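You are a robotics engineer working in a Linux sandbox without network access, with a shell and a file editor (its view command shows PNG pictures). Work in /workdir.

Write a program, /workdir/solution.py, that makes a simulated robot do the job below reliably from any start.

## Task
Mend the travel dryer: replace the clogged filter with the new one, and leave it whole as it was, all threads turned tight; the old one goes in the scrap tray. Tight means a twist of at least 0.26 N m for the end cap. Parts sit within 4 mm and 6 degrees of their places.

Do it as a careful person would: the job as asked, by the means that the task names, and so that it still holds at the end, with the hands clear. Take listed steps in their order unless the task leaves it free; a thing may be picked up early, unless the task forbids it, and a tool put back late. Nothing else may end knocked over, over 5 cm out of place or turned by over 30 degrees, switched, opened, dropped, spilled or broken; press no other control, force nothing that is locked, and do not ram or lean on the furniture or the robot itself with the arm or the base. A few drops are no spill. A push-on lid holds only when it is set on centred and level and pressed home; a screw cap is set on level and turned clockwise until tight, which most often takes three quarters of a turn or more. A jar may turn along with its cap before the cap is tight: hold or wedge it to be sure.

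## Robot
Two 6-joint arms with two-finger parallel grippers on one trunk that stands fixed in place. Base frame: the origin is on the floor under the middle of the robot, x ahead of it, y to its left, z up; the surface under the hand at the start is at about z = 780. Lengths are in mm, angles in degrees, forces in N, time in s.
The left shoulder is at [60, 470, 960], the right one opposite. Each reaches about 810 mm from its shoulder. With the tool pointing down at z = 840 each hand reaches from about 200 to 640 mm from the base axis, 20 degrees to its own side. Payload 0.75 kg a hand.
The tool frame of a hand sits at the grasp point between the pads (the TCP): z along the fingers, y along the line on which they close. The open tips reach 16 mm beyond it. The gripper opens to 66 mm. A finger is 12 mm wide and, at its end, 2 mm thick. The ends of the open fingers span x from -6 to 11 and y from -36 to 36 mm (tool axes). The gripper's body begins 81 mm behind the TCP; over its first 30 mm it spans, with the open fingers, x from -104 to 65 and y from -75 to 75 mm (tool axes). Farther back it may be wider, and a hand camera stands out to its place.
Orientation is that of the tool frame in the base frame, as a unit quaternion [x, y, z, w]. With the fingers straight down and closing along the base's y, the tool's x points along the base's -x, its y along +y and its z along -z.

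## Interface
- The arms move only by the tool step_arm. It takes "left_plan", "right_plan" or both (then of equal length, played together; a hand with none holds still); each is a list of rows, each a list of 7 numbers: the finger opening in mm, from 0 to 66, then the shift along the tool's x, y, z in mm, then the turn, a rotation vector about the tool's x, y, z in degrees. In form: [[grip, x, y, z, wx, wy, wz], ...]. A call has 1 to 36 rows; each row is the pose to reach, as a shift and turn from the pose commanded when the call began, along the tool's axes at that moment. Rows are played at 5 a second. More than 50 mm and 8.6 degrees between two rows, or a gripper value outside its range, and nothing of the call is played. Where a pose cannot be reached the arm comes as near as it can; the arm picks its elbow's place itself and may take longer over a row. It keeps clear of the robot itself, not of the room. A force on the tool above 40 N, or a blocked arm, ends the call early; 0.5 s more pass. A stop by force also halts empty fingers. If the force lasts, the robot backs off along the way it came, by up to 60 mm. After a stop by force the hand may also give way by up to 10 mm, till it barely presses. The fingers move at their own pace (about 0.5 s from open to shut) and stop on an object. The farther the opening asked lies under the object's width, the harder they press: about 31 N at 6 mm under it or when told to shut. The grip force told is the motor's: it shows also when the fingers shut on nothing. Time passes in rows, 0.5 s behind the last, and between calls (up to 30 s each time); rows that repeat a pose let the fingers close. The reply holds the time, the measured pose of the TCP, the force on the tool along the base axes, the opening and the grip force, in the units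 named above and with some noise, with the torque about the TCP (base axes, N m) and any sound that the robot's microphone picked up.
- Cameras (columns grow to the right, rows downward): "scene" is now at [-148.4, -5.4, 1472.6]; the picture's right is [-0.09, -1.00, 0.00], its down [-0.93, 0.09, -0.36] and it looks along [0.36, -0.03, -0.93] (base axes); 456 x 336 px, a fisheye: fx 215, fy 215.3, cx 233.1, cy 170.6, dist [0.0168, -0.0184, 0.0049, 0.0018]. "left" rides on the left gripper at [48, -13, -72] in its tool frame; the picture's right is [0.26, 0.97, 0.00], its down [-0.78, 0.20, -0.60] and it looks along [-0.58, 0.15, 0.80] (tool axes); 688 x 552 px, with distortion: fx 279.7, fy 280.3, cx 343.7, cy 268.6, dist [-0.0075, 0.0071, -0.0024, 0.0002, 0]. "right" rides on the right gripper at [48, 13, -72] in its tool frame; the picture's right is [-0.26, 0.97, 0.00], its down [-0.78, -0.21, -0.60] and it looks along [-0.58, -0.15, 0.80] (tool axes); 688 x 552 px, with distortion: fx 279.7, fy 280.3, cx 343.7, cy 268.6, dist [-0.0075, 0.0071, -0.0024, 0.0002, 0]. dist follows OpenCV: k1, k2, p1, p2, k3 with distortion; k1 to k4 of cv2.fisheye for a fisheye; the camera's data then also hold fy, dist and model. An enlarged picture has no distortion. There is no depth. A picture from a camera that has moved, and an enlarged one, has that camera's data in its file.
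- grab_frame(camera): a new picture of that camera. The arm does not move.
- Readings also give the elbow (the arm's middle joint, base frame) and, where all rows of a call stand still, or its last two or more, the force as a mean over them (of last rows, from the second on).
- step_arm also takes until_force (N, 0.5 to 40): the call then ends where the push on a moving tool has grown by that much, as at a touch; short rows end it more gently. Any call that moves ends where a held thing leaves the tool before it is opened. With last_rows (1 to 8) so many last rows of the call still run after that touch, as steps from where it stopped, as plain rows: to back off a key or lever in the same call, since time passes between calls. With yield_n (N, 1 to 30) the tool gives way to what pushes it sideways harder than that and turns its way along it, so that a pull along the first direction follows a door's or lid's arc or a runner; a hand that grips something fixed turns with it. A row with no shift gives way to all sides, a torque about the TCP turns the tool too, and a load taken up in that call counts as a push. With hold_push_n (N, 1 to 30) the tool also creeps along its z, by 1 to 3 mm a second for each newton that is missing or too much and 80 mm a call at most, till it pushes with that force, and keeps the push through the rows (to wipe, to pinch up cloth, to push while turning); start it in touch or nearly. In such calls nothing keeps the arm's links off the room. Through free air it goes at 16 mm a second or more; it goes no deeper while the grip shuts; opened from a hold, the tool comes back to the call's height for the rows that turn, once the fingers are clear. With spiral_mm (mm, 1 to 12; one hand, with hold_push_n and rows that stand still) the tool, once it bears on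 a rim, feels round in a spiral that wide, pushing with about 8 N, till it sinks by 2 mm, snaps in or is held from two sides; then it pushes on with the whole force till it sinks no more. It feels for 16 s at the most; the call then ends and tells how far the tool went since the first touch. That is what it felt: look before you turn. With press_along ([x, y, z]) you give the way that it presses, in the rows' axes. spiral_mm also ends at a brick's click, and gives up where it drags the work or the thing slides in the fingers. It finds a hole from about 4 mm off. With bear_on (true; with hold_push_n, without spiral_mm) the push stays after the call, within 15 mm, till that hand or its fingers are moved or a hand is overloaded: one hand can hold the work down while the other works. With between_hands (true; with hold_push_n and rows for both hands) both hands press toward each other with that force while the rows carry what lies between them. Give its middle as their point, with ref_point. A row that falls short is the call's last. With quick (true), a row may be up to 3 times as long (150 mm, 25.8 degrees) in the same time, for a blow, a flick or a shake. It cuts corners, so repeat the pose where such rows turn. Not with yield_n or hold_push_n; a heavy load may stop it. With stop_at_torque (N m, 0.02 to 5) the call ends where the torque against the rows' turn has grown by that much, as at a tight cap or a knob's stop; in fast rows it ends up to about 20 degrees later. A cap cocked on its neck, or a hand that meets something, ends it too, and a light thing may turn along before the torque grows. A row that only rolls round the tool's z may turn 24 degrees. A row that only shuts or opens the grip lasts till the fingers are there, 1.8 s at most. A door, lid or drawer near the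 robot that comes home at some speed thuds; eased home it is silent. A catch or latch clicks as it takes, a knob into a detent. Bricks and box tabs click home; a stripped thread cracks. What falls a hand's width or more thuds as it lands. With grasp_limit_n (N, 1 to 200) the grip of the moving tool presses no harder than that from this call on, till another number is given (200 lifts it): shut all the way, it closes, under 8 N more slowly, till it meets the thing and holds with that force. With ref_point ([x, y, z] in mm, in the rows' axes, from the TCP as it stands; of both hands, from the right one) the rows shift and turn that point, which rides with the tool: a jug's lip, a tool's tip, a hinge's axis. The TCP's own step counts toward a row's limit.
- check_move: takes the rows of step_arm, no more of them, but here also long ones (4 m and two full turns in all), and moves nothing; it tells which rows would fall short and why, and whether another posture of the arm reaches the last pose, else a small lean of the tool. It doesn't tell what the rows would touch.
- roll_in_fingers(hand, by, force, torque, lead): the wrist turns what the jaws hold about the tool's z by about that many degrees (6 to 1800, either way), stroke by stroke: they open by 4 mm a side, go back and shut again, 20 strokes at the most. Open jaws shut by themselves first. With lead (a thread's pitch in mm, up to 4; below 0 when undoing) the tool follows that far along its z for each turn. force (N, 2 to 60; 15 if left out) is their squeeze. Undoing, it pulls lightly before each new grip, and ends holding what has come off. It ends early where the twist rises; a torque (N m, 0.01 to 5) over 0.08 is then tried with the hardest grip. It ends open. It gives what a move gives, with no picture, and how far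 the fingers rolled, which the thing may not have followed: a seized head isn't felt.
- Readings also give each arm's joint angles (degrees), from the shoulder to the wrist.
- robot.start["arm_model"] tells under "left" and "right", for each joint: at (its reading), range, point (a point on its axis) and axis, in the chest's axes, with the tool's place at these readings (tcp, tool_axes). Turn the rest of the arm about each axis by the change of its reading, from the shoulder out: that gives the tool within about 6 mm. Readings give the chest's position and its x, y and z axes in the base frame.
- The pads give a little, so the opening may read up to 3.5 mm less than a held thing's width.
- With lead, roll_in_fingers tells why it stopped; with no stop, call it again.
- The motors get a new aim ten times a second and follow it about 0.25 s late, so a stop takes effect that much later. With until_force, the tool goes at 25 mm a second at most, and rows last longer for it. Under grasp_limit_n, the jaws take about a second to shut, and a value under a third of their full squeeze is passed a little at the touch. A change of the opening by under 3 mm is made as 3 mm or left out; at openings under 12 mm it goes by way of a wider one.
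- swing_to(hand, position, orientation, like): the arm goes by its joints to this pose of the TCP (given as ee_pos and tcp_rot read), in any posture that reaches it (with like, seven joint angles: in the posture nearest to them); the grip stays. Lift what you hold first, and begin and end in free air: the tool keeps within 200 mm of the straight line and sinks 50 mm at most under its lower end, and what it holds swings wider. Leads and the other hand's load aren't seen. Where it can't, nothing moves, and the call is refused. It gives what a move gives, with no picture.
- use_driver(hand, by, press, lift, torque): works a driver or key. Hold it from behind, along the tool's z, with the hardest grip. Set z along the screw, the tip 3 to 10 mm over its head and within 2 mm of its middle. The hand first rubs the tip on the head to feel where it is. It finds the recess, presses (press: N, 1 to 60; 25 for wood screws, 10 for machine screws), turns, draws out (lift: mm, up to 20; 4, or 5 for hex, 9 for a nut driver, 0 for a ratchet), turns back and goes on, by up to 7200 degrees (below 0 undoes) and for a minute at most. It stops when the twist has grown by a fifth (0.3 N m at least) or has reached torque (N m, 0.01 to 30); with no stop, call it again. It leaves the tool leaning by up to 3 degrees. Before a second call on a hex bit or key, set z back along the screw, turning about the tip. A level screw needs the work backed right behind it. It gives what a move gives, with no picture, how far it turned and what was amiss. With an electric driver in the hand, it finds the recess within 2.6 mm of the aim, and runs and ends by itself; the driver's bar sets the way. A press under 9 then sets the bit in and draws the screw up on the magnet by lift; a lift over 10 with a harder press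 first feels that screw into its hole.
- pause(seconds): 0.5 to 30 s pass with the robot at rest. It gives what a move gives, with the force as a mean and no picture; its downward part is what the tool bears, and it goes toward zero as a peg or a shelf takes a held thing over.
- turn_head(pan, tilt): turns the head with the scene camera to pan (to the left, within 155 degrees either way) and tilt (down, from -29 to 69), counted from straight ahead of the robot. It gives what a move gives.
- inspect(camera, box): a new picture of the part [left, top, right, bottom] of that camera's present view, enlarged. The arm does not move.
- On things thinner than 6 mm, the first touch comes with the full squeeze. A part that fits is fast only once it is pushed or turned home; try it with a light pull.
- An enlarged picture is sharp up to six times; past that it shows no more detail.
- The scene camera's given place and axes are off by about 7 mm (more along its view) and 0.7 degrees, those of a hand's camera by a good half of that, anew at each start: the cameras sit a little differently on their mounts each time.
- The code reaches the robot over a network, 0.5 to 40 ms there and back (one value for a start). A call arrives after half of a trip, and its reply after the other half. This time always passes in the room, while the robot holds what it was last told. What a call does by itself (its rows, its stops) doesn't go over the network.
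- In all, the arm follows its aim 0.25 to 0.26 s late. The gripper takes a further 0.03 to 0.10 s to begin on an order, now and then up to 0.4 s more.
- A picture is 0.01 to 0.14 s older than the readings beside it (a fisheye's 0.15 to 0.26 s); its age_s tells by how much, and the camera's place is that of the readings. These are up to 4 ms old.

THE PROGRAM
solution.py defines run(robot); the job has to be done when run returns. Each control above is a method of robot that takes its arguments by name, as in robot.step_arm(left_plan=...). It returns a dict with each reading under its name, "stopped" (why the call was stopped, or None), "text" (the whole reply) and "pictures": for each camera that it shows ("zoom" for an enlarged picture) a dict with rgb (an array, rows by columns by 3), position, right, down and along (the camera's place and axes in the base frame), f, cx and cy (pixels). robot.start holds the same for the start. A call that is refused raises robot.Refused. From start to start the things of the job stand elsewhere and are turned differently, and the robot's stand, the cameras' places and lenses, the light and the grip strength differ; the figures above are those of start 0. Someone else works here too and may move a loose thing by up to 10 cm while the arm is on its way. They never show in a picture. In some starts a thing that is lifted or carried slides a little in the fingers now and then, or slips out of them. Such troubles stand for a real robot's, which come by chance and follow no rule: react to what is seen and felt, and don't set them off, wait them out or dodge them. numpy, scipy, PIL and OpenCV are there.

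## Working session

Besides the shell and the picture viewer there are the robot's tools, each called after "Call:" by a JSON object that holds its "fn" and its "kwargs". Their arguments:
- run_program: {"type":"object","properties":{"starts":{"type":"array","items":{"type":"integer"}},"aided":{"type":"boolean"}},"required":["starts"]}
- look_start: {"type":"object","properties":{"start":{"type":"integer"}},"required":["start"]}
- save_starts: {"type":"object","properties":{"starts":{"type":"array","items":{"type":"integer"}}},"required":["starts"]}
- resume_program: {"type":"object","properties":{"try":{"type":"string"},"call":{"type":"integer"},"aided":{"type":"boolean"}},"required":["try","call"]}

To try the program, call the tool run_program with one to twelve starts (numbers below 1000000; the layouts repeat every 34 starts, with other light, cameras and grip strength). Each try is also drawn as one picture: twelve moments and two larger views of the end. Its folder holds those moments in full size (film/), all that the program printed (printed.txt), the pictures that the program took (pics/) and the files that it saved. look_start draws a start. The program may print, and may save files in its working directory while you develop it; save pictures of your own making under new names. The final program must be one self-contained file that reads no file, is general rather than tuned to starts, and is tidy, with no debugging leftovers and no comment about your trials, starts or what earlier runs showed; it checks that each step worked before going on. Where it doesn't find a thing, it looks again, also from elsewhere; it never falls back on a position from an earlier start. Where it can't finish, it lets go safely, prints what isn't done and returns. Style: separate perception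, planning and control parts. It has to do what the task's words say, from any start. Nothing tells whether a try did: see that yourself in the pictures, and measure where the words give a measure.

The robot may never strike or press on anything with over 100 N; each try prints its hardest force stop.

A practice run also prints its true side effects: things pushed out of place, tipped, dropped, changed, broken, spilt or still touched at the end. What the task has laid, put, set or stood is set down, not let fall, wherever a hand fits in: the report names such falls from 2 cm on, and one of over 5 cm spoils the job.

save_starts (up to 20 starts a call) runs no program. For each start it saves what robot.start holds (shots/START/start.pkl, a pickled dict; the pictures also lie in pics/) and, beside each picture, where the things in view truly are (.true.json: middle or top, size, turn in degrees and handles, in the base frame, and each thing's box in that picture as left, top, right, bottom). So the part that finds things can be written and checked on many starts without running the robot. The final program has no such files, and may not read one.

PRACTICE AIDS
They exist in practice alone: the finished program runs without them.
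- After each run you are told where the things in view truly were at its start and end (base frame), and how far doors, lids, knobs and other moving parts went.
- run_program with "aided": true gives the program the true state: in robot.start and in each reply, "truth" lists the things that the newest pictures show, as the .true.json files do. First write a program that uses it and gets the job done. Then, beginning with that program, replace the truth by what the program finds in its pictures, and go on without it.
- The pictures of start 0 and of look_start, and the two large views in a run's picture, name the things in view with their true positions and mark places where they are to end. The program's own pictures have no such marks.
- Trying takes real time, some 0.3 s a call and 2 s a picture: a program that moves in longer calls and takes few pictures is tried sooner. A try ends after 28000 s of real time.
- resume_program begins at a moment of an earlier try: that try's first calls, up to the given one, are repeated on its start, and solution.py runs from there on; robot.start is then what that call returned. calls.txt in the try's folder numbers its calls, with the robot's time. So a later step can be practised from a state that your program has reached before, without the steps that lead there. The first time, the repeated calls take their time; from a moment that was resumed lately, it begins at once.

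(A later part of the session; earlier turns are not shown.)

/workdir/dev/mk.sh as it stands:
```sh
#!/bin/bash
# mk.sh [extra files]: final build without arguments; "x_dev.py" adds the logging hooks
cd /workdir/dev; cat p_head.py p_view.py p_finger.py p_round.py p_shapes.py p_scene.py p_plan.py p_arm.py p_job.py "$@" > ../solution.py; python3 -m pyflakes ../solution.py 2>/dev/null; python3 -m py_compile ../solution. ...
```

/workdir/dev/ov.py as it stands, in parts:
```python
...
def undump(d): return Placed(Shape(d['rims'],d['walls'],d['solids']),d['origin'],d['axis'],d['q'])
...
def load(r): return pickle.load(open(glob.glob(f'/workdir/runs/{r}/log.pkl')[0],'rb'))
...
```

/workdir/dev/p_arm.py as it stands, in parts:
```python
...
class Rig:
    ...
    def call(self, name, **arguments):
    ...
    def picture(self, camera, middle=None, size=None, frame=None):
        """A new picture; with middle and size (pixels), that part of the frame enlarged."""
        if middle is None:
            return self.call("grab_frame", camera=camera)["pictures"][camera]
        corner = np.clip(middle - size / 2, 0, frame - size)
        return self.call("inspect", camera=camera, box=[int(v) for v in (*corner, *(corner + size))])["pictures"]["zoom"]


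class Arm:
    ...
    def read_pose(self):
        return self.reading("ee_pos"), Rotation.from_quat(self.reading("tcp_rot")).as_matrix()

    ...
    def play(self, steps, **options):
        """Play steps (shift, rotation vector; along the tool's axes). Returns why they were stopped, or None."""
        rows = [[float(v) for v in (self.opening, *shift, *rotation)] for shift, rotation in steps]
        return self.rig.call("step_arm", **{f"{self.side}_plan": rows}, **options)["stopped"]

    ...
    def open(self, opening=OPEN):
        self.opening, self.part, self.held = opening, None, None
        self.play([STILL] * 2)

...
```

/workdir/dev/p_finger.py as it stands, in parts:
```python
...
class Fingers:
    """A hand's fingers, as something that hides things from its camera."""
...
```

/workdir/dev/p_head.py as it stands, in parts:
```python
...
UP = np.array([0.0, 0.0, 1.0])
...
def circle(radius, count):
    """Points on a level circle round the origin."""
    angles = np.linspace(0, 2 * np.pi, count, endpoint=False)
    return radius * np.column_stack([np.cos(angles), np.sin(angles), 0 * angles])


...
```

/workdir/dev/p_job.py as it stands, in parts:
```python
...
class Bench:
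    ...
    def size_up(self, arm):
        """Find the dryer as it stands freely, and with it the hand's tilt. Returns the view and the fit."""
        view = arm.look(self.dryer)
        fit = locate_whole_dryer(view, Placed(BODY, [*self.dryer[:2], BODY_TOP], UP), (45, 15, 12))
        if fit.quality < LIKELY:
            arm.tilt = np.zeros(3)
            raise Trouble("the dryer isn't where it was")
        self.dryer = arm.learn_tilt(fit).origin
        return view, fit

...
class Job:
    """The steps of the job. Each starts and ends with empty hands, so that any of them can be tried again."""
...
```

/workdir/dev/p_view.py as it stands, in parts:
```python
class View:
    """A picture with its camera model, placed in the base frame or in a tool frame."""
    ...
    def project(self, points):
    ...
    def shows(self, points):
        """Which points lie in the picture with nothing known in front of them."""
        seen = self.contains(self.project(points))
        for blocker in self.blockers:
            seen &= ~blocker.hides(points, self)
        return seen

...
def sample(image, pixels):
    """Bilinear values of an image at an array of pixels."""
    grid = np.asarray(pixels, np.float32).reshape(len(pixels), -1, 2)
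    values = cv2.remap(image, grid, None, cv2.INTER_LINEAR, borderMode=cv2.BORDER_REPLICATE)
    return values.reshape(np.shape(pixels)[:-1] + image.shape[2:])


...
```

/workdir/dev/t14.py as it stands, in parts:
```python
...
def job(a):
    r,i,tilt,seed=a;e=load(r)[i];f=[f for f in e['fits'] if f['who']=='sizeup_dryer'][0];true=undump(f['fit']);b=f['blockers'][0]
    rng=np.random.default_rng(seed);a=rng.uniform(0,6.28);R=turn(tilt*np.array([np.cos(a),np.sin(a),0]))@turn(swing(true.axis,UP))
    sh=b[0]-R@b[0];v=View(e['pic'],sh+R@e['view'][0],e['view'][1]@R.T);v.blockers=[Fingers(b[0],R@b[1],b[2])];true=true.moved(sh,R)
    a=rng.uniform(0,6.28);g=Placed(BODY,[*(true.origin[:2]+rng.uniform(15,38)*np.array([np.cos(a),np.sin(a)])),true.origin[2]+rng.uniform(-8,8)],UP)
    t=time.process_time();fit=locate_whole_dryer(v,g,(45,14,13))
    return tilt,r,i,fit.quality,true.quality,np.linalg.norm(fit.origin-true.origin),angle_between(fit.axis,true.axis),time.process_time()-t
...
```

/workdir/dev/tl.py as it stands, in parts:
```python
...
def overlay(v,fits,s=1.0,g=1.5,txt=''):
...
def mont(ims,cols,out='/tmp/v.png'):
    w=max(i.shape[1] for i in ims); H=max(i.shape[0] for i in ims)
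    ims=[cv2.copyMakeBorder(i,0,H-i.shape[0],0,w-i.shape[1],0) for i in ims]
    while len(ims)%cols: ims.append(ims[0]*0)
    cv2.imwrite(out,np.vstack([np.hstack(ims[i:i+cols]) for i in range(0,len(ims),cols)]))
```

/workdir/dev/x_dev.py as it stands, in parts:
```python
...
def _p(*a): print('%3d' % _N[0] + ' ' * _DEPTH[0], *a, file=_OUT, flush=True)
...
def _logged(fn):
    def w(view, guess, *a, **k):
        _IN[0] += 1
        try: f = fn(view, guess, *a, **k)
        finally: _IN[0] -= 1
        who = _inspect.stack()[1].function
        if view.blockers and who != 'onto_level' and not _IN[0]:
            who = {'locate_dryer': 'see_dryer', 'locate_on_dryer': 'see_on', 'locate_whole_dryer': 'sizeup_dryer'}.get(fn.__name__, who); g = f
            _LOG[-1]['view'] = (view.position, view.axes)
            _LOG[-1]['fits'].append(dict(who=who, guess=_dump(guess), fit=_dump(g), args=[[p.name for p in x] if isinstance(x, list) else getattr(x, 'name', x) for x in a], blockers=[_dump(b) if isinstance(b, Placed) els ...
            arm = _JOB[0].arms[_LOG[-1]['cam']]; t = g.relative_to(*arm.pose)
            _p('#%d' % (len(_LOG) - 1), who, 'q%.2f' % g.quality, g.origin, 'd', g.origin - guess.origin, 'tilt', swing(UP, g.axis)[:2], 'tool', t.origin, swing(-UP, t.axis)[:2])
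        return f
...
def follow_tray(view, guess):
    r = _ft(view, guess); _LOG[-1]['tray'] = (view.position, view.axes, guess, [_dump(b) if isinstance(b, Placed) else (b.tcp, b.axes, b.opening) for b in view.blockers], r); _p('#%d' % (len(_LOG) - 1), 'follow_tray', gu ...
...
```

Call:
{"fn": "run_program", "kwargs": {"starts": [11,20,25,28], "aided": true}}

```text
start 11: the program ran to its end; ended at 64 s after 33 calls; force stops 0; side effects: none; picture: runs/033_start11/film.png
truly, at the start (base frame, mm): dryer stand middle [336.0, -66.0, 838.0], turned -97.0 degrees; cordless travel dryer middle [333.0, -87.0, 872.0], turned -97.0 degrees; new filter middle [306.0, 132.0, 799.0], turned -105.0 degrees; mesh cover middle [340.0, -27.0, 932.0], turned -97.0 degrees; end cap middle [340.0, -27.0, 952.0], turned -97.0 degrees; scrap tray top [320.0, -295.0, 784.0], turned -91.0 degrees; filter board middle [306.0, 132.0, 784.0], turned -105.0 degrees; scrap tray middle [320.0, -295.0, 793.0], turned -91.0 degrees; dryer leaflet middle [633.0, -95.0, 913.0], turned -73.0 degrees
truly, at the end (base frame, mm): dryer stand middle [336.0, -66.0, 838.0], turned -97.0 degrees; cordless travel dryer middle [333.0, -87.0, 872.0], turned -97.0 degrees; new filter middle [306.0, 132.0, 799.0], turned -105.0 degrees; mesh cover middle [340.0, -27.0, 932.0], turned -97.0 degrees; end cap middle [340.0, -27.0, 952.0], turned -97.0 degrees; scrap tray top [320.0, -295.0, 784.0], turned -91.0 degrees; filter board middle [306.0, 132.0, 784.0], turned -105.0 degrees; scrap tray middle [320.0, -295.0, 793.0], turned -91.0 degrees; dryer leaflet middle [633.0, -95.0, 913.0], turned -73.0 degrees; tail comb middle [245.0, -670.0, 759.0], turned -82.0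 degrees; hairbrush middle [574.0, 240.0, 796.0], turned 1.0 degrees

start 20: the program ran to its end; ended at 56 s after 31 calls; force stops 0; side effects: none; picture: runs/033_start20/film.png
truly, at the start (base frame, mm): dryer stand middle [359.0, -56.0, 838.0], turned -82.0 degrees; cordless travel dryer middle [362.0, -76.0, 872.0], turned -82.0 degrees; new filter middle [298.0, 128.0, 799.0], turned -66.0 degrees; mesh cover middle [354.0, -17.0, 932.0], turned -82.0 degrees; end cap middle [354.0, -17.0, 952.0], turned -82.0 degrees; scrap tray top [322.0, -286.0, 784.0], turned -123.0 degrees; scrap tray middle [322.0, -286.0, 793.0], turned -123.0 degrees; filter board middle [298.0, 128.0, 784.0], turned -66.0 degrees; dryer leaflet middle [662.0, -86.0, 913.0], turned -70.0 degrees
truly, at the end (base frame, mm): dryer stand middle [359.0, -56.0, 838.0], turned -82.0 degrees; cordless travel dryer middle [362.0, -76.0, 872.0], turned -82.0 degrees; new filter middle [298.0, 128.0, 799.0], turned -66.0 degrees; mesh cover middle [354.0, -17.0, 932.0], turned -82.0 degrees; end cap middle [354.0, -17.0, 952.0], turned -82.0 degrees; scrap tray top [322.0, -286.0, 784.0], turned -123.0 degrees; filter board middle [298.0, 128.0, 784.0], turned -66.0 degrees; scrap tray middle [322.0, -286.0, 793.0], turned -123.0 degrees; dryer leaflet middle [662.0, -86.0, 913.0], turned -70.0 degrees; hairbrush middle [574.0, 240.0, 796.0], turned 1.0 degrees; tail comb middle [245.0, -670.0, 759.0], turned -82.0 degrees; hair clump middle [646.0, 242.0, 814.0]

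start 25: the program ran to its end; ended at 65 s after 34 calls; force stops 0; side effects: none; picture: runs/033_start25/film.png
truly, at the start (base frame, mm): dryer stand middle [346.0, -47.0, 838.0], turned -88.0 degrees; cordless travel dryer middle [347.0, -68.0, 872.0], turned -88.0 degrees; new filter middle [327.0, 139.0, 799.0], turned -94.0 degrees; mesh cover middle [344.0, -7.0, 932.0], turned -88.0 degrees; end cap middle [344.0, -7.0, 952.0], turned -88.0 degrees; scrap tray top [313.0, -282.0, 784.0], turned -105.0 degrees; scrap tray middle [313.0, -282.0, 793.0], turned -105.0 degrees; filter board middle [327.0, 139.0, 784.0], turned -94.0 degrees; dryer leaflet middle [661.0, -70.0, 913.0], turned -99.0 degrees
truly, at the end (base frame, mm): dryer stand middle [346.0, -47.0, 838.0], turned -88.0 degrees; cordless travel dryer middle [347.0, -68.0, 872.0], turned -88.0 degrees; new filter middle [327.0, 139.0, 799.0], turned -94.0 degrees; mesh cover middle [344.0, -7.0, 932.0], turned -88.0 degrees; end cap middle [344.0, -7.0, 952.0], turned -88.0 degrees; scrap tray top [313.0, -282.0, 784.0], turned -105.0 degrees; filter board middle [327.0, 139.0, 784.0], turned -94.0 degrees; scrap tray middle [313.0, -282.0, 793.0], turned -105.0 degrees; dryer leaflet middle [661.0, -70.0, 913.0], turned -99.0 degrees; hairbrush middle [574.0, 240.0, 796.0], turned 1.0 degrees; tail comb middle [245.0, -670.0, 759.0], turned -82.0 degrees; hair clump middle [646.0, 242.0, 814.0]

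start 28: the program ran to its end; ended at 65 s after 34 calls; force stops 0; side effects: none; picture: runs/033_start28/film.png
truly, at the start (base frame, mm): dryer stand middle [293.0, 76.0, 838.0], turned -88.0 degrees; cordless travel dryer middle [294.0, 55.0, 872.0], turned -88.0 degrees; new filter middle [292.0, 281.0, 799.0], turned -83.0 degrees; mesh cover middle [292.0, 116.0, 932.0], turned -88.0 degrees; end cap middle [292.0, 116.0, 952.0], turned -88.0 degrees; scrap tray top [313.0, -133.0, 784.0], turned -68.0 degrees; filter board middle [292.0, 281.0, 784.0], turned -83.0 degrees; scrap tray middle [313.0, -133.0, 793.0], turned -68.0 degrees; dryer leaflet middle [633.0, 26.0, 913.0], turned -97.0 degrees; hairbrush middle [574.0, 390.0, 796.0], turned 1.0 degrees; hair clump middle [646.0, 392.0, 814.0]
truly, at the end (base frame, mm): dryer stand middle [293.0, 76.0, 838.0], turned -88.0 degrees; cordless travel dryer middle [294.0, 55.0, 872.0], turned -88.0 degrees; new filter middle [292.0, 281.0, 799.0], turned -83.0 degrees; mesh cover middle [292.0, 116.0, 932.0], turned -88.0 degrees; end cap middle [292.0, 116.0, 952.0], turned -88.0 degrees; scrap tray top [313.0, -133.0, 784.0], turned -68.0 degrees; filter board middle [292.0, 281.0, 784.0], turned -83.0 degrees; tail comb middle [245.0, -520.0, 759.0], turned -82.0 degrees; scrap tray middle [313.0, -133.0, 793.0], turned -68.0 degrees; dryer leaflet middle [633.0, 26.0, 913.0], turned -97.0 degrees
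truly, parts that move: sideboard top drawer slides from 0 (shut) to 400 (open) mm: 0 at the start, 0 to 0 on the way, 0 at the end
```

```bash
cd /workdir; for s in 11 20 25 28; do echo start $s; grep -E "==|#|tilt" runs/033_start$s/dev.txt | tr '\n' ' ' | sed 's/ *[0-9]* ==/\n==/g' | sed -E 's/ +/ /g; s/tool \[[^]]*\] \[[^]]*\]//g; s/sizeup_dryer//g; s/ d \[[^]]*\] tilt / t/g'; echo; done; python3 dev/ov.py 033_start11 0.6 3 6 7 8 9 033_start20:6 9
```

```text
start 11

== right 20 15 #6  q0.62 [343.3 -31.7 916.4] t[-1. 0.6]  15 tilt [ 0.1 -1.2 0. ] 18 #7  q0.63 [344.5 -30.7 917.2] t[-0.1 -0.1]  18 tilt [ 0.3 -1.2 0. ]
== right 40 21 #8  q0.59 [341.3 -27.3 916.3] t[0.9 1.1]  21 tilt [-1.1 -1.1 0. ]
== left 20 27 #9  q0.67 [330.3 -26.3 923.2] t[-3.3 5.2]  27 tilt [6.2 0.3 0. ] 30 #10  q0.68 [339.7 -22.4 925.8] t[-0.4 -0.2]  30 tilt [6.2 0.7 0. ]
== left 40 33 #11  q0.67 [348.5 -16.5 925.4] t[ 0.2 -0.5]  33 tilt [5.7 0.8 0. ] 
start 20

== right 20 15 #6  q0.60 [350.5 -12.3 924.6] t[2.4 1.4]  15 tilt [-2.5 1.3 0. ] 18 #7  q0.62 [353.6 -17. 923.6] t[-0. -0.]  18 tilt [-2.4 1.3 0. ]
== right 40 21 #8  q0.60 [354.6 -18.3 924.4] t[0.2 0.3]  21 tilt [-2.8 1.3 0. ]
== left 20 28 #9  q0.71 [354.4 -10.5 919. ] t[0.9 0.8]  28 tilt [ 0.2 -1.1 0. ]
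== left 40 31 #10  q0.69 [355.8 -13.1 918.3] t[-0.1 0.2]  31 tilt [ 0.5 -1.2 0. ] 
start 25

== right 20 15 #6  q0.59 [337.5 -4.5 922. ] t[2.8 2.9]  15 tilt [-3.9 1. 0. ] 18 #7  q0.62 [343.7 -9.6 922.1] t[ 0. -0.1]  18 tilt [-3.9 1. 0. ]
== right 40 21 #8  q0.58 [346.7 -12.2 922.9] t[0.2 0.3]  21 tilt [-4.3 1.1 0. ]
== left 20 28 #9  q0.73 [354. -11.3 920.2] t[ 2.1 -6.8]  28 tilt [-6.9 1.7 0. ] 31 #10  q0.71 [340.4 -17.9 923.1] t[-0.4 -0.2]  31 tilt [-6.9 2.1 0. ]
== left 40 34 #11  q0.67 [330.6 -21. 924.3] t[-0. 0.1]  34 tilt [-6.9 2.1 0. ] 
start 28

== right 40 15 #6  q0.61 [297.6 102.6 909.8] t[-3.1 1. ]  15 tilt [ 0.3 -3.2 0. ] 18 #7  q0.62 [300.3 107.9 912.7] t[-0.1 -0.1]  18 tilt [ 0.4 -3.2 0. ]
== left 0 25 #8  q0.70 [282.4 115.8 922.7] t[-1.8 3.2]  25 tilt [ 3.7 -0.3 0. ] 28 #9  q0.71 [287.6 117.4 923.5] t[-0.3 -0.1]  28 tilt [3.7 0.1 0. ]
== left 20 31 #10  q0.72 [290.3 119.7 922.7] t[ 0.3 -0.6]  31 tilt [3. 0.2 0. ]
== left 40 34 #11  q0.69 [293.9 122.2 921.6] t[ 0.4 -0.5]  34 tilt [2.4 0.1 0. ] 
```

View /tmp/v.png

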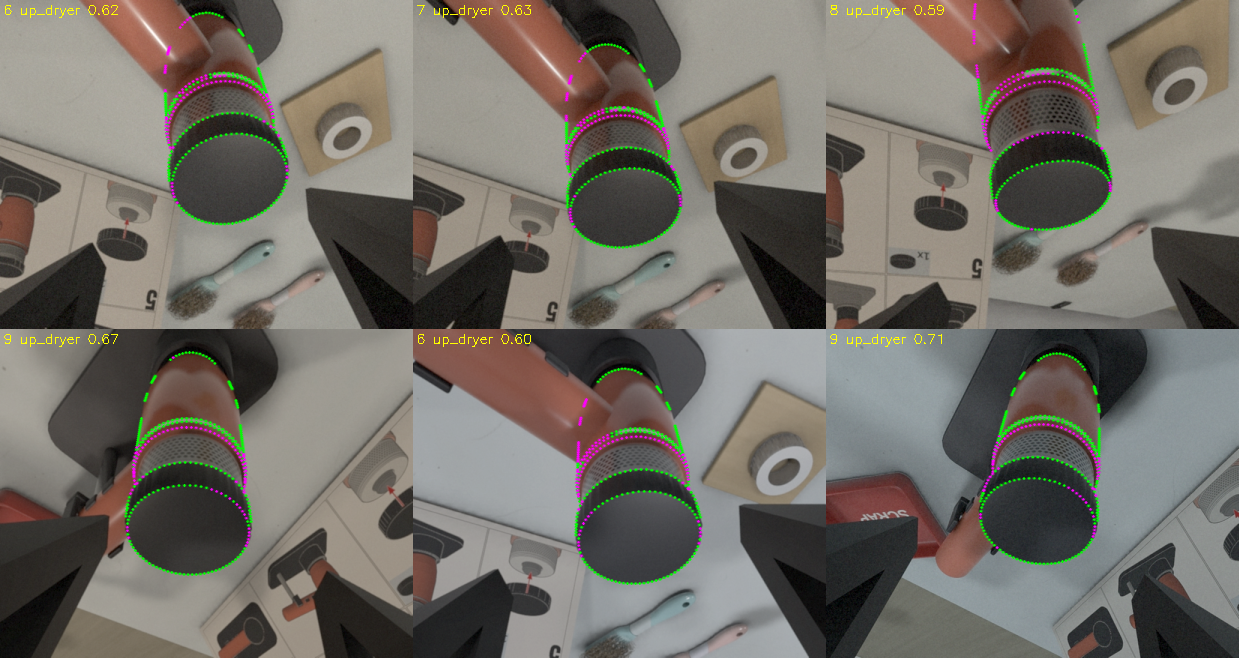

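```bash
cd /workdir/dev; sed -i "s/^for r in (.*/for r in ('033_start11','033_start20','033_start25','033_start28'):/; s/idx\[:5\]/idx/; s/(45,14,13)/(45,18,12)/" t14.py; sed -i 's/(45, 15, 12)/(45, 18, 12)/' p_job.py; time python3 t14.py
```

```text
7 23 time 6.4 []
11 23 time 6.4 [('033_start28', 6, 0.31, 0.61, 19.46, 10.03)]
real	2m31.725s
user	4m54.290s
sys	0m0.143s
```

```bash
cd /workdir/dev; ./mk.sh x_dev.py
```

```text
(no output)
```

Call:
{"fn": "run_program", "kwargs": {"starts": [29,30,31,32,33,25], "aided": true}}

```text
start 29: the program ran to its end; ended at 547 s after 407 calls; force stops 0; side effects: none; picture: runs/034_start29/film.png
truly, at the start (base frame, mm): dryer stand middle [338.0, 107.0, 838.0], turned -49.0 degrees; cordless travel dryer middle [352.0, 92.0, 872.0], turned -49.0 degrees; new filter middle [328.0, 283.0, 799.0], turned -70.0 degrees; mesh cover middle [312.0, 138.0, 932.0], turned -49.0 degrees; end cap middle [312.0, 138.0, 952.0], turned -49.0 degrees; scrap tray top [298.0, -115.0, 784.0], turned -72.0 degrees; filter board middle [328.0, 283.0, 784.0], turned -70.0 degrees; hairbrush middle [574.0, 390.0, 796.0], turned 1.0 degrees; hair clump middle [646.0, 392.0, 814.0]; tail comb middle [245.0, -520.0, 759.0], turned -82.0 degrees; hairbrush middle [563.0, 536.0, 796.0], turned 9.0 degrees; hair clump middle [635.0, 548.0, 816.0]
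truly, at the end (base frame, mm): dryer stand middle [338.0, 107.0, 838.0], turned -49.0 degrees; cordless travel dryer middle [352.0, 91.0, 872.0], turned -50.0 degrees; mesh cover middle [313.0, 137.0, 932.0], turned -49.0 degrees; end cap middle [313.0, 137.0, 952.0], turned -53.0 degrees; clogged filter middle [298.0, -122.0, 795.0], turned -49.0 degrees; scrap tray top [298.0, -115.0, 784.0], turned -72.0 degrees; filter board middle [328.0, 283.0, 784.0], turned -70.0 degrees; tail comb middle [245.0, -520.0, 759.0], turned -82.0 degrees; scrap tray middle [298.0, -115.0, 793.0], turned -72.0 degrees; hairbrush middle [574.0, 390.0, 796.0], turned 1.0 degrees; hairbrush middle [563.0, 536.0, 796.0], turned 9.0 degrees; hair clump middle [646.0, 392.0, 814.0]; sideboard top drawer middle [392.0, 502.0, 640.0], slid to 0.0 (shut 0.0, open 400.0); hair clump middle [635.0, 548.0, 816.0]
truly, parts that move: sideboard top drawer slides from 0 (shut) to 400 (open) mm: 0 at the start, 0 to 0 on the way, 0 at the end
Trouble: the scrap tray isn't where it was.
Trouble: the end cap isn't where it was.
The dryer is mended.

start 30: the program ran to its end; ended at 537 s after 392 calls; force stops 0; side effects: none; picture: runs/034_start30/film.png
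truly, at the start (base frame, mm): dryer stand middle [455.0, 70.0, 838.0], turned -55.0 degrees; cordless travel dryer middle [467.0, 53.0, 872.0], turned -55.0 degrees; new filter middle [421.0, 272.0, 799.0], turned -116.0 degrees; mesh cover middle [432.0, 102.0, 932.0], turned -55.0 degrees; end cap middle [432.0, 102.0, 952.0], turned -55.0 degrees; scrap tray top [420.0, -155.0, 784.0], turned -85.0 degrees; filter board middle [421.0, 272.0, 784.0], turned -116.0 degrees; scrap tray middle [420.0, -155.0, 793.0], turned -85.0 degrees
truly, at the end (base frame, mm): dryer stand middle [455.0, 70.0, 838.0], turned -55.0 degrees; cordless travel dryer middle [467.0, 52.0, 872.0], turned -56.0 degrees; mesh cover middle [434.0, 102.0, 932.0], turned -52.0 degrees; end cap middle [433.0, 102.0, 952.0], turned -58.0 degrees; clogged filter middle [418.0, -148.0, 795.0], turned -71.0 degrees; scrap tray top [419.0, -155.0, 784.0], turned -85.0 degrees; filter board middle [421.0, 272.0, 784.0], turned -116.0 degrees; tail comb middle [345.0, -520.0, 759.0], turned -82.0 degrees; scrap tray middle [419.0, -155.0, 793.0], turned -85.0 degrees
truly, parts that move: sideboard top drawer slides from 0 (shut) to 400 (open) mm: 0 at the start, 0 to 0 on the way, 0 at the end; sideboard middle drawer slides from 0 (shut) to 400 (open) mm: 0 at the start, 0 to 0 on the way, 0 at the end; sideboard right door turns from 0 (shut) to 88 (open) degrees: 0 at the start, 0 to 0 on the way, 0 at the end
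Trouble: the clogged filter doesn't come to stand.
The dryer is mended.

start 31: the program ran to its end; ended at 561 s after 394 calls; force stops 0; side effects: none; picture: runs/034_start31/film.png
truly, at the start (base frame, mm): dryer stand middle [439.0, 54.0, 838.0], turned -117.0 degrees; cordless travel dryer middle [430.0, 35.0, 872.0], turned -117.0 degrees; new filter middle [340.0, 222.0, 799.0], turned -89.0 degrees; mesh cover middle [457.0, 89.0, 932.0], turned -117.0 degrees; end cap middle [457.0, 89.0, 952.0], turned -117.0 degrees; scrap tray top [351.0, -179.0, 784.0], turned -126.0 degrees; filter board middle [340.0, 222.0, 784.0], turned -89.0 degrees; scrap tray middle [351.0, -179.0, 793.0], turned -126.0 degrees
truly, at the end (base frame, mm): dryer stand middle [439.0, 54.0, 838.0], turned -117.0 degrees; cordless travel dryer middle [430.0, 35.0, 872.0], turned -117.0 degrees; mesh cover middle [457.0, 89.0, 932.0], turned -111.0 degrees; end cap middle [458.0, 89.0, 952.0], turned -118.0 degrees; clogged filter middle [345.0, -174.0, 795.0], turned -152.0 degrees; scrap tray top [349.0, -174.0, 784.0], turned -126.0 degrees; filter board middle [340.0, 222.0, 784.0], turned -89.0 degrees; scrap tray middle [349.0, -174.0, 793.0], turned -126.0 degrees; tail comb middle [295.0, -570.0, 759.0], turned -82.0 degrees
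truly, parts that move: sideboard top drawer slides from 0 (shut) to 400 (open) mm: 0 at the start, 0 to 0 on the way, 0 at the end; sideboard right door turns from 0 (shut) to 88 (open) degrees: 0 at the start, 0 to 0 on the way, 0 at the end
Trouble: the mesh cover isn't where it was.
The dryer is mended.

start 32: the program ran to its end; ended at 494 s after 368 calls; force stops 0; side effects: none; picture: runs/034_start32/film.png
truly, at the start (base frame, mm): dryer stand middle [340.0, 108.0, 838.0], turned -57.0 degrees; cordless travel dryer middle [351.0, 90.0, 872.0], turned -57.0 degrees; new filter middle [340.0, 290.0, 799.0], turned -82.0 degrees; mesh cover middle [318.0, 141.0, 932.0], turned -57.0 degrees; end cap middle [318.0, 141.0, 952.0], turned -57.0 degrees; scrap tray top [340.0, -122.0, 784.0], turned -87.0 degrees; scrap tray middle [340.0, -122.0, 793.0], turned -87.0 degrees; filter board middle [340.0, 290.0, 784.0], turned -82.0 degrees; dryer leaflet middle [647.0, 38.0, 913.0], turned -107.0 degrees
truly, at the end (base frame, mm): dryer stand middle [340.0, 107.0, 838.0], turned -57.0 degrees; cordless travel dryer middle [351.0, 90.0, 872.0], turned -57.0 degrees; mesh cover middle [319.0, 141.0, 932.0], turned -51.0 degrees; end cap middle [319.0, 140.0, 952.0], turned -62.0 degrees; clogged filter middle [341.0, -125.0, 795.0], turned -74.0 degrees; scrap tray top [340.0, -122.0, 784.0], turned -87.0 degrees; filter board middle [340.0, 290.0, 784.0], turned -82.0 degrees; tail comb middle [245.0, -520.0, 759.0], turned -82.0 degrees; scrap tray middle [340.0, -122.0, 793.0], turned -87.0 degrees; hairbrush middle [574.0, 390.0, 796.0], turned 1.0 degrees; hairbrush middle [563.0, 536.0, 796.0], turned 9.0 degrees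; hair clump middle [646.0, 392.0, 814.0]; sideboard top drawer middle [392.0, 502.0, 640.0], slid to 0.0 (shut 0.0, open 400.0); hair clump middle [635.0, 548.0, 816.0]
truly, parts that move: sideboard top drawer slides from 0 (shut) to 400 (open) mm: 0 at the start, 0 to 0 on the way, 0 at the end
Trouble: the mesh cover isn't where it was.
The dryer is mended.

start 33: the program ran to its end; ended at 497 s after 360 calls; force stops 0; side effects: none; picture: runs/034_start33/film.png
truly, at the start (base frame, mm): dryer stand middle [378.0, 72.0, 838.0], turned -43.0 degrees; cordless travel dryer middle [393.0, 58.0, 872.0], turned -43.0 degrees; new filter middle [284.0, 274.0, 799.0], turned -96.0 degrees; mesh cover middle [349.0, 100.0, 932.0], turned -43.0 degrees; end cap middle [349.0, 100.0, 952.0], turned -43.0 degrees; scrap tray top [332.0, -118.0, 784.0], turned -90.0 degrees; scrap tray middle [332.0, -118.0, 793.0], turned -90.0 degrees; filter board middle [284.0, 274.0, 784.0], turned -96.0 degrees
truly, at the end (base frame, mm): dryer stand middle [378.0, 72.0, 838.0], turned -43.0 degrees; cordless travel dryer middle [393.0, 58.0, 872.0], turned -43.0 degrees; mesh cover middle [349.0, 99.0, 932.0], turned -47.0 degrees; end cap middle [349.0, 99.0, 952.0], turned -47.0 degrees; clogged filter middle [332.0, -122.0, 795.0], turned -55.0 degrees; scrap tray top [332.0, -118.0, 784.0], turned -90.0 degrees; filter board middle [284.0, 274.0, 784.0], turned -96.0 degrees; tail comb middle [245.0, -520.0, 759.0], turned -82.0 degrees; scrap tray middle [332.0, -118.0, 793.0], turned -90.0 degrees; hairbrush middle [574.0, 390.0, 796.0], turned 1.0 degrees; hairbrush middle [563.0, 536.0, 796.0], turned 9.0 degrees; hair clump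 middle [646.0, 392.0, 814.0]; sideboard top drawer middle [392.0, 502.0, 640.0], slid to 0.0 (shut 0.0, open 400.0)
truly, parts that move: sideboard top drawer slides from 0 (shut) to 400 (open) mm: 0 at the start, 0 to 0 on the way, 0 at the end
Trouble: the mesh cover isn't where it was.
The dryer is mended.

start 25: the program ran to its end; ended at 505 s after 355 calls; force stops 0; side effects: none; picture: runs/034_start25/film.png
truly, at the start (base frame, mm): dryer stand middle [346.0, -47.0, 838.0], turned -88.0 degrees; cordless travel dryer middle [347.0, -68.0, 872.0], turned -88.0 degrees; new filter middle [327.0, 139.0, 799.0], turned -94.0 degrees; mesh cover middle [344.0, -7.0, 932.0], turned -88.0 degrees; end cap middle [344.0, -7.0, 952.0], turned -88.0 degrees; scrap tray top [313.0, -282.0, 784.0], turned -105.0 degrees; scrap tray middle [313.0, -282.0, 793.0], turned -105.0 degrees; filter board middle [327.0, 139.0, 784.0], turned -94.0 degrees; dryer leaflet middle [661.0, -70.0, 913.0], turned -99.0 degrees
truly, at the end (base frame, mm): dryer stand middle [346.0, -47.0, 838.0], turned -88.0 degrees; cordless travel dryer middle [346.0, -68.0, 872.0], turned -88.0 degrees; new filter middle [345.0, -8.0, 931.0], turned -120.0 degrees; mesh cover middle [344.0, -9.0, 932.0], turned -94.0 degrees; end cap middle [344.0, -8.0, 952.0], turned -96.0 degrees; clogged filter middle [310.0, -279.0, 795.0], turned -137.0 degrees; scrap tray top [313.0, -282.0, 784.0], turned -105.0 degrees; scrap tray middle [313.0, -282.0, 793.0], turned -105.0 degrees; filter board middle [327.0, 139.0, 784.0], turned -94.0 degrees; hairbrush middle [563.0, 386.0, 796.0], turned 9.0 degrees; tail comb middle [245.0, -670.0, 759.0], turned -82.0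 degrees; hair clump middle [635.0, 398.0, 816.0]; hairbrush middle [574.0, 240.0, 796.0], turned 1.0 degrees
The dryer is mended.
```

```bash
cd /workdir; python3 dev/sum.py '034_*'; for s in 29 30 31; do echo == $s; awk '/> hover right|> scrap_filter/{f=1} /> fit new/{f=0} f' runs/034_start$s/dev.txt | grep -E "hover|follow_tray|RAISED|touch_down|see_part|see_held|search|set_down|!" | cut -c1-215; done
```

```text
034_start25 r0/155 r0/155 on: (1.,-0.1) (0.6,-0.3) (1.1,30.3) Mz 0.5 F12@305 q: sear0.80 size0.50 on0.61 drye0.37 cap0.62 held0.62 part0.54 off? T tt 1
034_start29 l0/155 l0/155 l0/155 on: (1.,-0.2) (1.6,-0.6) (0.,29.2) Mz 0.48 F9@343 q: sear0.65 size0.63 on0.64 drye0.53 cap0.67 held0.65 part0.05 off? T tt 1
      155 RAISED scrap_filter Trouble("the scrap tray isn't where it was") cap[307,410,788]/-8/0 cov[462,299,792]/-19/0 old[293,-124,843]/-64/1 new[328,283,799]/-70/0 dry[353,92,872]/-49/0
      312 RAISED take Trouble("the end cap isn't where it was") cap[379,418,788]/-6/0 cov[313,136,932]/-48/0 old[298,-122,795]/-49/0 new[312,137,931]/-88/0 dry[353,92,872]/-49/0
034_start30 l0/155 l0/155 on: (0.4,0.1) (0.6,-0.4) (0.1,29.1) Mz 0.48 F10@338 q: sear0.74 size0.53 on0.61 drye0.42 cap0.66 held0.67 part0.64 off? T tt 1
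      160 RAISED set_down Trouble("the clogged filter doesn't come to stand") cap[378,409,788]/-21/0 cov[357,-19,792]/-22/0 old[414,-145,811]/-69/1 new[421,272,799]/-116/0 dry[466,52,872]/-55/0
034_start31 l0/155 l12/60 on: (0.7,0.2) (1.5,-0.4) (0.1,29.6) Mz 0.45 F10@ 61 q: sear0.73 size0.55 on0.61 drye0.42 cap0.67 held0.63 part0.10 off? T tt 1
      229 RAISED take Trouble("the mesh cover isn't where it was") cap[328,357,788]/-90/0 cov[298,82,792]/-122/0 old[345,-174,795]/-152/0 new[457,90,931]/-93/0 dry[430,35,872]/-116/0
034_start32 l0/155 l0/155 on: (0.9,-0.1) (0.7,-0.5) (0.2,29.5) Mz 0.41 F7@301 q: sear0.71 size0.61 on0.64 drye0.48 cap0.68 held0.59 part0.01 off? T tt 1
      220 RAISED take Trouble("the mesh cover isn't where it was") cap[315,409,788]/-18/0 cov[452,231,792]/-30/0 old[341,-125,795]/-74/0 new[318,141,931]/-100/0 dry[351,90,872]/-58/0
034_start33 l0/155 l0/155 on: (0.5,-0.2) (0.9,-0.6) (0.1,29.9) Mz 0.48 F7@325 q: sear0.79 size0.55 on0.66 drye0.42 cap0.68 held0.60 part0.04 off? T tt 1
      215 RAISED take Trouble("the mesh cover isn't where it was") cap[302,401,788]/-6/0 cov[472,305,792]/-18/0 old[332,-122,795]/-55/0 new[349,101,931]/-107/0 dry[393,59,872]/-43/0
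== 29
151    #24 see_held q0.87 [313.8 135.9 990.2] d [ 0.8 -0.5  0.4] tilt [-0.3 -0.6] tool [ 4.1  0.4 21.2] [-0.2 19.7]
151  > hover left [ 292.8 -120.3  784. ]
154   #25 see_held q0.90 [ 294.3 -122.1  826.6] d [0.1 0.  0. ] tilt [-0.5 -0.1] tool [ 4.1  0.4 21.2] [-0.1 19.7]
154  < hover Stance(side='left', lean=19.718459837110547, swivel=0) 
155  #26 follow_tray [ 292.8 -120.3  784. ] None
155  RAISED scrap_filter Trouble("the scrap tray isn't where it was") cap[307,410,788]/-8/0 cov[462,299,792]/-19/0 old[293,-124,843]/-64/1 new[328,283,799]/-70/0 dry[353,92,872]/-49/0
164  > hover left [365.4 525.  780. ]
167   #31 see_held q0.90 [372.3 525.6 831.1] d [ 0.  -0.2  0.1] tilt [-0. -1.] tool [ 4.   0.2 21.2] [-0.1 19.7]
167  < hover Stance(side='left', lean=19.70910473685829, swivel=-30) 
167  > set_down left Stance(side='left', lean=19.70910473685829, swivel=-30) [365.4 525.  780. ]
169    ! stopped in row 9 (left hand): the force on the tool changed by as much as was asked; the commanded pose now lies on the row's line, as far along as the tool got
169   touch_down 50.0 4.0 l t233 [363.2 526.4 800.5] F [1.4, -0.4, 0.4] M [0.14, -0.19, 0.06] w 44.7 12.8 sw-31 
173   #32 see_part q0.89 [366.6 525.4 779.1] d [ 0.3  0.1 -0.1] tilt [-1.  -0.6] tool [15.3  3.3 65.6] [-0.1 18.1]
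173  < set_down  cap[307,410,788]/-8/0 cov[462,299,792]/-19/0 old[367,528,791]/-15/0 new[328,283,799]/-70/0 dry[353,92,872]/-49/0
176   #33 see_part q0.88 [366.5 525.4 779. ] d [-0.1  0.  -0.1] tilt [-1.1 -0.6] tool [33.9 -6.2 86.8] [ 1.5 20. ]
182   #34 see_part q0.83 [366.2 525.3 779.7] d [-0.3 -0.1  0.6] tilt [-1.  -0.7] tool [12.2 -0.5 46.1] [ 0.4 18.8]
191    #35 see_held q0.91 [360.5 523.5 806.9] d [ 0.7 -0.2  0.1] tilt [-1.4  0.5] tool [ 3.8  0.3 22.9] [ 0.4 18.6]
191  > hover left [ 292.1 -119.6  784. ]
195   #36 see_held q0.91 [ 293.4 -118.4  830.2] d [-0. -0.  0.] tilt [ 0.1 -0.6] tool [ 3.8  0.2 22.9] [ 0.6 18.6]
195  < hover Stance(side='left', lean=18.63811307828555, swivel=0) 
196  #37 follow_tray [ 292.1 -119.6  784. ] [ 298.1 -116.6  784. ]
196  > set_down left Stance(side='left', lean=18.63811307828555, swivel=0) [ 298.1 -116.6  784. ]
198    ! stopped in row 13 (left hand): the force on the tool changed by as much as was asked; the commanded pose now lies on the row's line, as far along as the tool got
198   touch_down 50.0 4.0 l t267 [ 298.1 -117.3  801.2] F [0.8, -0.1, 0.5] M [-0.16, -0.05, -0.02] w 43.6 12.7 sw0 
203   #38 see_part q0.90 [ 299.6 -120.9  778.5] d [-0.3  0.1  0.1] tilt [0.  0.1] tool [19.7  1.2 71.3] [ 0.1 19.1]
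203  < set_down  cap[307,410,788]/-8/0 cov[462,299,792]/-19/0 old[298,-122,795]/-49/0 new[328,283,799]/-70/0 dry[353,92,872]/-49/0
== 30
153    #24 see_held q0.91 [432.  103.2 990.7] d [0.1 0.7 0.2] tilt [-0.3 -0.4] tool [ 8.2  0.6 19.4] [ 0.1 39.6]
153  > hover left [ 416.7 -156.7  784. ]
156   #25 see_held q0.94 [ 417.  -159.   825.8] d [-0.2 -0.  -0.2] tilt [-2.4 -1.5] tool [ 8.4  0.4 19.5] [ 0.2 39.7]
156  < hover Stance(side='left', lean=39.62522415479691, swivel=0) 
157  #26 follow_tray [ 416.7 -156.7  784. ] [ 413.7 -141.7  784. ]
157  > set_down left Stance(side='left', lean=39.62522415479691, swivel=0) [ 413.7 -141.7  784. ]
160    ! stopped in row 10 (left hand): the force on the tool changed by as much as was asked; the commanded pose now lies on the row's line, as far along as the tool got
160   touch_down 50.0 4.0 l t228 [ 411.7 -138.6  817.1] F [-0.3, 0.6, -0.8] M [-0.11, -0.06, 0.0] w 44.2 12.4 sw0 
160   RAISED set_down Trouble("the clogged filter doesn't come to stand") cap[378,409,788]/-21/0 cov[357,-19,792]/-22/0 old[414,-145,811]/-69/1 new[421,272,799]/-116/0 dry[466,52,872]/-55/0
169  > hover left [487.3 383.1 780. ]
172   #31 see_held q0.86 [495.1 383.3 829.5] d [ 0.  -0.   0.1] tilt [-0.3 -1. ] tool [ 8.3  0.4 19.4] [ 0.2 39.7]
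172  < hover Stance(side='left', lean=39.69188351284064, swivel=-30) 
172  > set_down left Stance(side='left', lean=39.69188351284064, swivel=-30) [487.3 383.1 780. ]
174    ! stopped in row 9 (left hand): the force on the tool changed by as much as was asked; the commanded pose now lies on the row's line, as far along as the tool got
174   touch_down 50.0 4.0 l t248 [481.6 388.3 799.2] F [0.6, -1.0, 2.3] M [0.01, -0.05, 0.11] w 44.2 12.6 sw-30 
178   #32 see_part q0.88 [486.8 384.5 778.8] d [ 0.6 -0.1 -0.1] tilt [-0.6 -0.1] tool [30.5  5.6 55.1] [-0.6 37.7]
178  < set_down  cap[378,409,788]/-21/0 cov[357,-19,792]/-22/0 old[487,388,791]/-51/0 new[421,272,799]/-116/0 dry[466,52,872]/-55/0
181   #33 see_part q0.89 [486.8 384.  778.8] d [-0.  -0.5  0. ] tilt [-0.6 -0.1] tool [57.3 -2.3 72.2] [ 1.1 40.3]
188   #34 see_part q0.88 [486.9 384.4 779.2] d [0.1 0.4 0.3] tilt [-0.7 -0.2] tool [22.7  2.5 37.2] [ 0.3 39.2]
196    #35 see_held q0.88 [483.9 386.2 805.1] d [0.4 0.4 0.2] tilt [-0.6  0.5] tool [ 8.7  0.5 21.3] [ 0.  39.1]
196  > hover left [ 416.8 -156.2  784. ]
200   #36 see_held q0.93 [ 417.3 -157.   825.7] d [-0.  -0.1  0.1] tilt [-2.9 -1.6] tool [ 8.5  0.5 21.2] [-0. 39.]
200  < hover Stance(side='left', lean=39.10344323644589, swivel=0) 
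201  #37 follow_tray [ 416.8 -156.2  784. ] [ 416.8 -144.2  784. ]
201  > set_down left Stance(side='left', lean=39.10344323644589, swivel=0) [ 416.8 -144.2  784. ]
204    ! stopped in row 15 (left hand): the force on the tool changed by as much as was asked; the commanded pose now lies on the row's line, as far along as the tool got
204   touch_down 50.0 4.0 l t285 [ 415.4 -141.4  802.3] F [1.0, -2.4, 1.3] M [0.0, 0.09, -0.03] w 43.8 16.0 sw0 
209   #38 see_part q0.88 [ 419.4 -147.4  780.5] d [-0.  -0.1 -0.1] tilt [-0.1 -0.1] tool [44.8  1.  61.9] [-0.2 40.2]
209  < set_down  cap[378,409,788]/-21/0 cov[357,-19,792]/-22/0 old[418,-148,795]/-71/0 new[421,272,799]/-116/0 dry[466,52,872]/-55/0
== 31
153    #25 see_held q0.92 [458.2  86.8 988.6] d [-0.   0.1 -0. ] tilt [-0.2  0.3] tool [ 7.7  0.1 18.5] [-0.1 40.2]
153  > hover right [ 348.2 -175.7  784. ]
156   #26 see_held q0.94 [ 349.7 -177.2  832.5] d [-0.3  0.  -1.8] tilt [0.4 0.7] tool [ 9.1  0.1 19.7] [-0.1 41.6]
156  < hover Stance(side='right', lean=40.19529042859068, swivel=-30) 
157  #27 follow_tray [ 348.2 -175.7  784. ] [ 348.2 -184.7  784. ]
157  > set_down right Stance(side='right', lean=40.19529042859068, swivel=-30) [ 348.2 -184.7  784. ]
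159    ! stopped in row 9 (right hand): the force on the tool changed by as much as was asked; the commanded pose now lies on the row's line, as far along as the tool got
159   touch_down 50.0 4.0 r t232 [ 341.7 -184.7  803.6] F [0.4, 1.7, 0.9] M [-0.07, -0.09, 0.01] w 43.5 16.2 sw-30 
163   #28 see_part q0.92 [ 344.7 -180.8  781.7] d [-3.   2.3 -1.2] tilt [-1.5  1.3] tool [35.2  8.6 55.2] [-0.2 41.8]
163  < set_down  cap[328,357,788]/-90/0 cov[313,108,792]/-122/0 old[345,-174,795]/-152/0 new[340,222,799]/-89/0 dry[430,35,872]/-116/0
```

```bash
cd /workdir/dev; cat > t15.py <<'E'
"""tray pictures with the found rectangle's middle"""
exec(open('/workdir/dev/ov.py').read().split("if __name__")[0])
def trayview(e):
    pos,ax,guess,bl,r=e['tray'];v=View(e['pic'],pos,ax);v.blockers=[undump(b) if isinstance(b,dict) else Fingers(*b) for b in bl];return v,guess
if __name__=='__main__':
    ims=[]
    for a in sys.argv[1:]:
        r,i=a.split(':');e=load(r)[int(i)];v,g=trayview(e);m=follow_tray(v,g);print(a,g,m)
        im=overlay(v,[],s=.6,txt=a)
        for p,c in ((g,(255,255,0)),(m,(0,255,0))):
            if p is not None: cv2.circle(im,tuple(int(x) for x in v.project(p)*.6),4,c,-1)
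        ims.append(im)
    mont(ims,3)
E
python3 t15.py 034_start29:26 034_start29:37 034_start30:26 034_start31:27 032_start25:30 032_start28:28
```

```text
034_start29:26 [ 292.82 -120.34  784.  ] None
034_start29:37 [ 292.1  -119.59  784.  ] [ 298.1  -116.59  784.  ]
034_start30:26 [ 416.68 -156.67  784.  ] [ 413.68 -141.67  784.  ]
034_start31:27 [ 348.23 -175.75  784.  ] [ 348.23 -184.75  784.  ]
032_start25:30 [ 308.91 -276.16  784.  ] [ 308.91 -285.16  784.  ]
032_start28:28 [ 315.23 -146.28  784.  ] [ 306.23 -134.28  784.  ]
```

View /tmp/v.png

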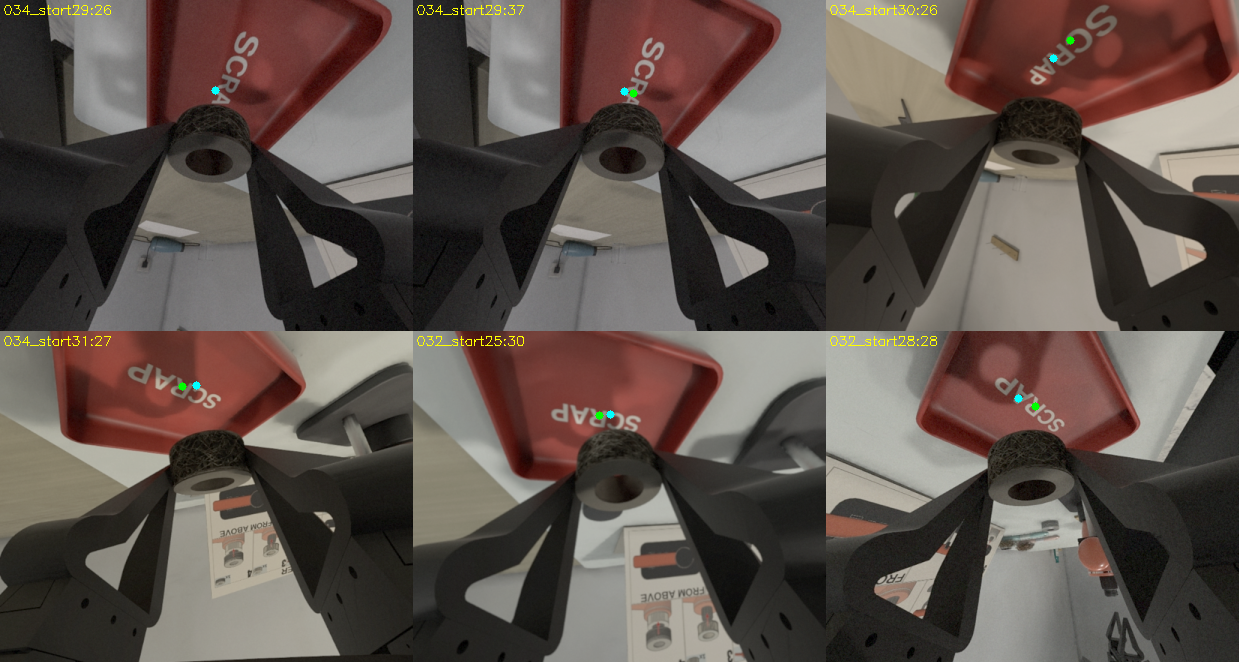

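```bash
cd /workdir/dev; cat > y12.py <<'E'
def _run(robot):
    job = Job(robot); arm = job.arms['right']; rig = job.rig; arm.opening = 0.0
    def show(t):
        r = robot.grab_frame(camera='right'); _p(t, arm.read_pose[0], [(x['name'][:5], x['centre']) for x in r['truth'] if 'centre' in x and x['name'] in ('scrap tray', 'clogged filter')])
    show('start')
    rig.call('turn_head', pan=-20, tilt=55)
    wide = View(rig.picture('scene')); rig.picture('scene', wide.project([330, -185, 820]), np.full(2, 76), wide.size)
    arm.open(58.5); show('open')
    rig.picture('scene', wide.project([330, -185, 820]), np.full(2, 76), wide.size)
    tcp, axes = arm.pose
    for k in range(4):
        arm.play([(axes.T @ UP * 12, np.zeros(3))]); show('up')
E
./mk.sh x_dev.py y12.py; python3 - <<'E'
exec(open('/workdir/dev/t15.py').read().split("if __name__=='__main__':\n    ims")[0])
for r,i in (('034_start29',26),('034_start29',37),('034_start30',26),('034_start31',27),('032_start25',30),('032_start28',28),('032_start27',26),('032_start26',27)):
    v,g=trayview(load(r)[i]);P=g+np.vstack([circle(k,40) for k in (10,20,30,38)]);P=P[v.shows(P)];c=sample(v.smooth,v.project(P));x=(c[:,0]-c[:,1])/(c[:,0]+c[:,1])
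    P=g+np.vstack([circle(k,40) for k in (100,110)]);P=P[v.shows(P)];c=sample(v.smooth,v.project(P));y=(c[:,0]-c[:,1])/(c[:,0]+c[:,1])
    print(r,np.percentile(x,[10,25,50,90]).round(2),np.percentile(y,[10,50,75,90]).round(2))
E
```

```text
034_start29 [0.15 0.44 0.46 0.54] [-0.01 -0.   -0.    0.  ]
034_start29 [0.15 0.43 0.46 0.5 ] [-0.01 -0.    0.    0.01]
034_start30 [0.12 0.47 0.49 0.53] [0.02 0.03 0.06 0.2 ]
034_start31 [0.19 0.44 0.46 0.49] [0.   0.01 0.01 0.51]
032_start25 [0.1  0.39 0.44 0.47] [-0.02 -0.01 -0.    0.68]
032_start28 [0.07 0.31 0.35 0.47] [-0.01 -0.    0.    0.62]
032_start27 [0.05 0.34 0.39 0.47] [-0.01 -0.01 -0.01 -0.  ]
032_start26 [0.12 0.39 0.44 0.51] [-0.    0.    0.02  0.03]
```

Call:
{"fn": "resume_program", "kwargs": {"try": "runs/034_start31", "call": 159, "aided": true}}

```text
start 31: the program ran to its end; ended at 237 s after 15 calls; force stops 0; side effects: none; picture: runs/035_start31/film.png
truly, at the start (base frame, mm): dryer stand middle [439.0, 54.0, 838.0], turned -117.0 degrees; cordless travel dryer middle [430.0, 35.0, 872.0], turned -117.0 degrees; new filter middle [340.0, 222.0, 799.0], turned -89.0 degrees; mesh cover middle [457.0, 89.0, 932.0], turned -117.0 degrees; end cap middle [457.0, 89.0, 952.0], turned -117.0 degrees; scrap tray top [351.0, -179.0, 784.0], turned -126.0 degrees; filter board middle [340.0, 222.0, 784.0], turned -89.0 degrees; scrap tray middle [351.0, -179.0, 793.0], turned -126.0 degrees
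truly, at the end (base frame, mm): dryer stand middle [439.0, 54.0, 838.0], turned -117.0 degrees; cordless travel dryer middle [430.0, 35.0, 872.0], turned -116.0 degrees; new filter middle [340.0, 222.0, 799.0], turned -89.0 degrees; mesh cover middle [313.0, 108.0, 792.0], turned -122.0 degrees; end cap middle [328.0, 357.0, 788.0], turned -90.0 degrees; clogged filter middle [345.0, -174.0, 795.0], turned -153.0 degrees; scrap tray top [349.0, -174.0, 784.0], turned -127.0 degrees; scrap tray middle [349.0, -174.0, 793.0], turned -127.0 degrees; filter board middle [340.0, 222.0, 784.0], turned -89.0 degrees; dryer leaflet middle [687.0, 29.0, 913.0], turned -101.0 degrees; sideboard right door middle [252.0, -16.0, 459.0], turned to 0.0 degrees (shut 0.0, open 88.0); tail comb middle [295.0, -570.0, 759.0], turned -82.0 degrees
truly, parts that move: sideboard top drawer slides from 0 (shut) to 400 (open) mm: 0 at the start, 0 to 0 on the way, 0 at the end; sideboard middle drawer slides from 0 (shut) to 400 (open) mm: 0 at the start, 0 to 0 on the way, 0 at the end; sideboard right door turns from 0 (shut) to 88 (open) degrees: 0 at the start, 0 to 0 on the way, 0 at the end
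```

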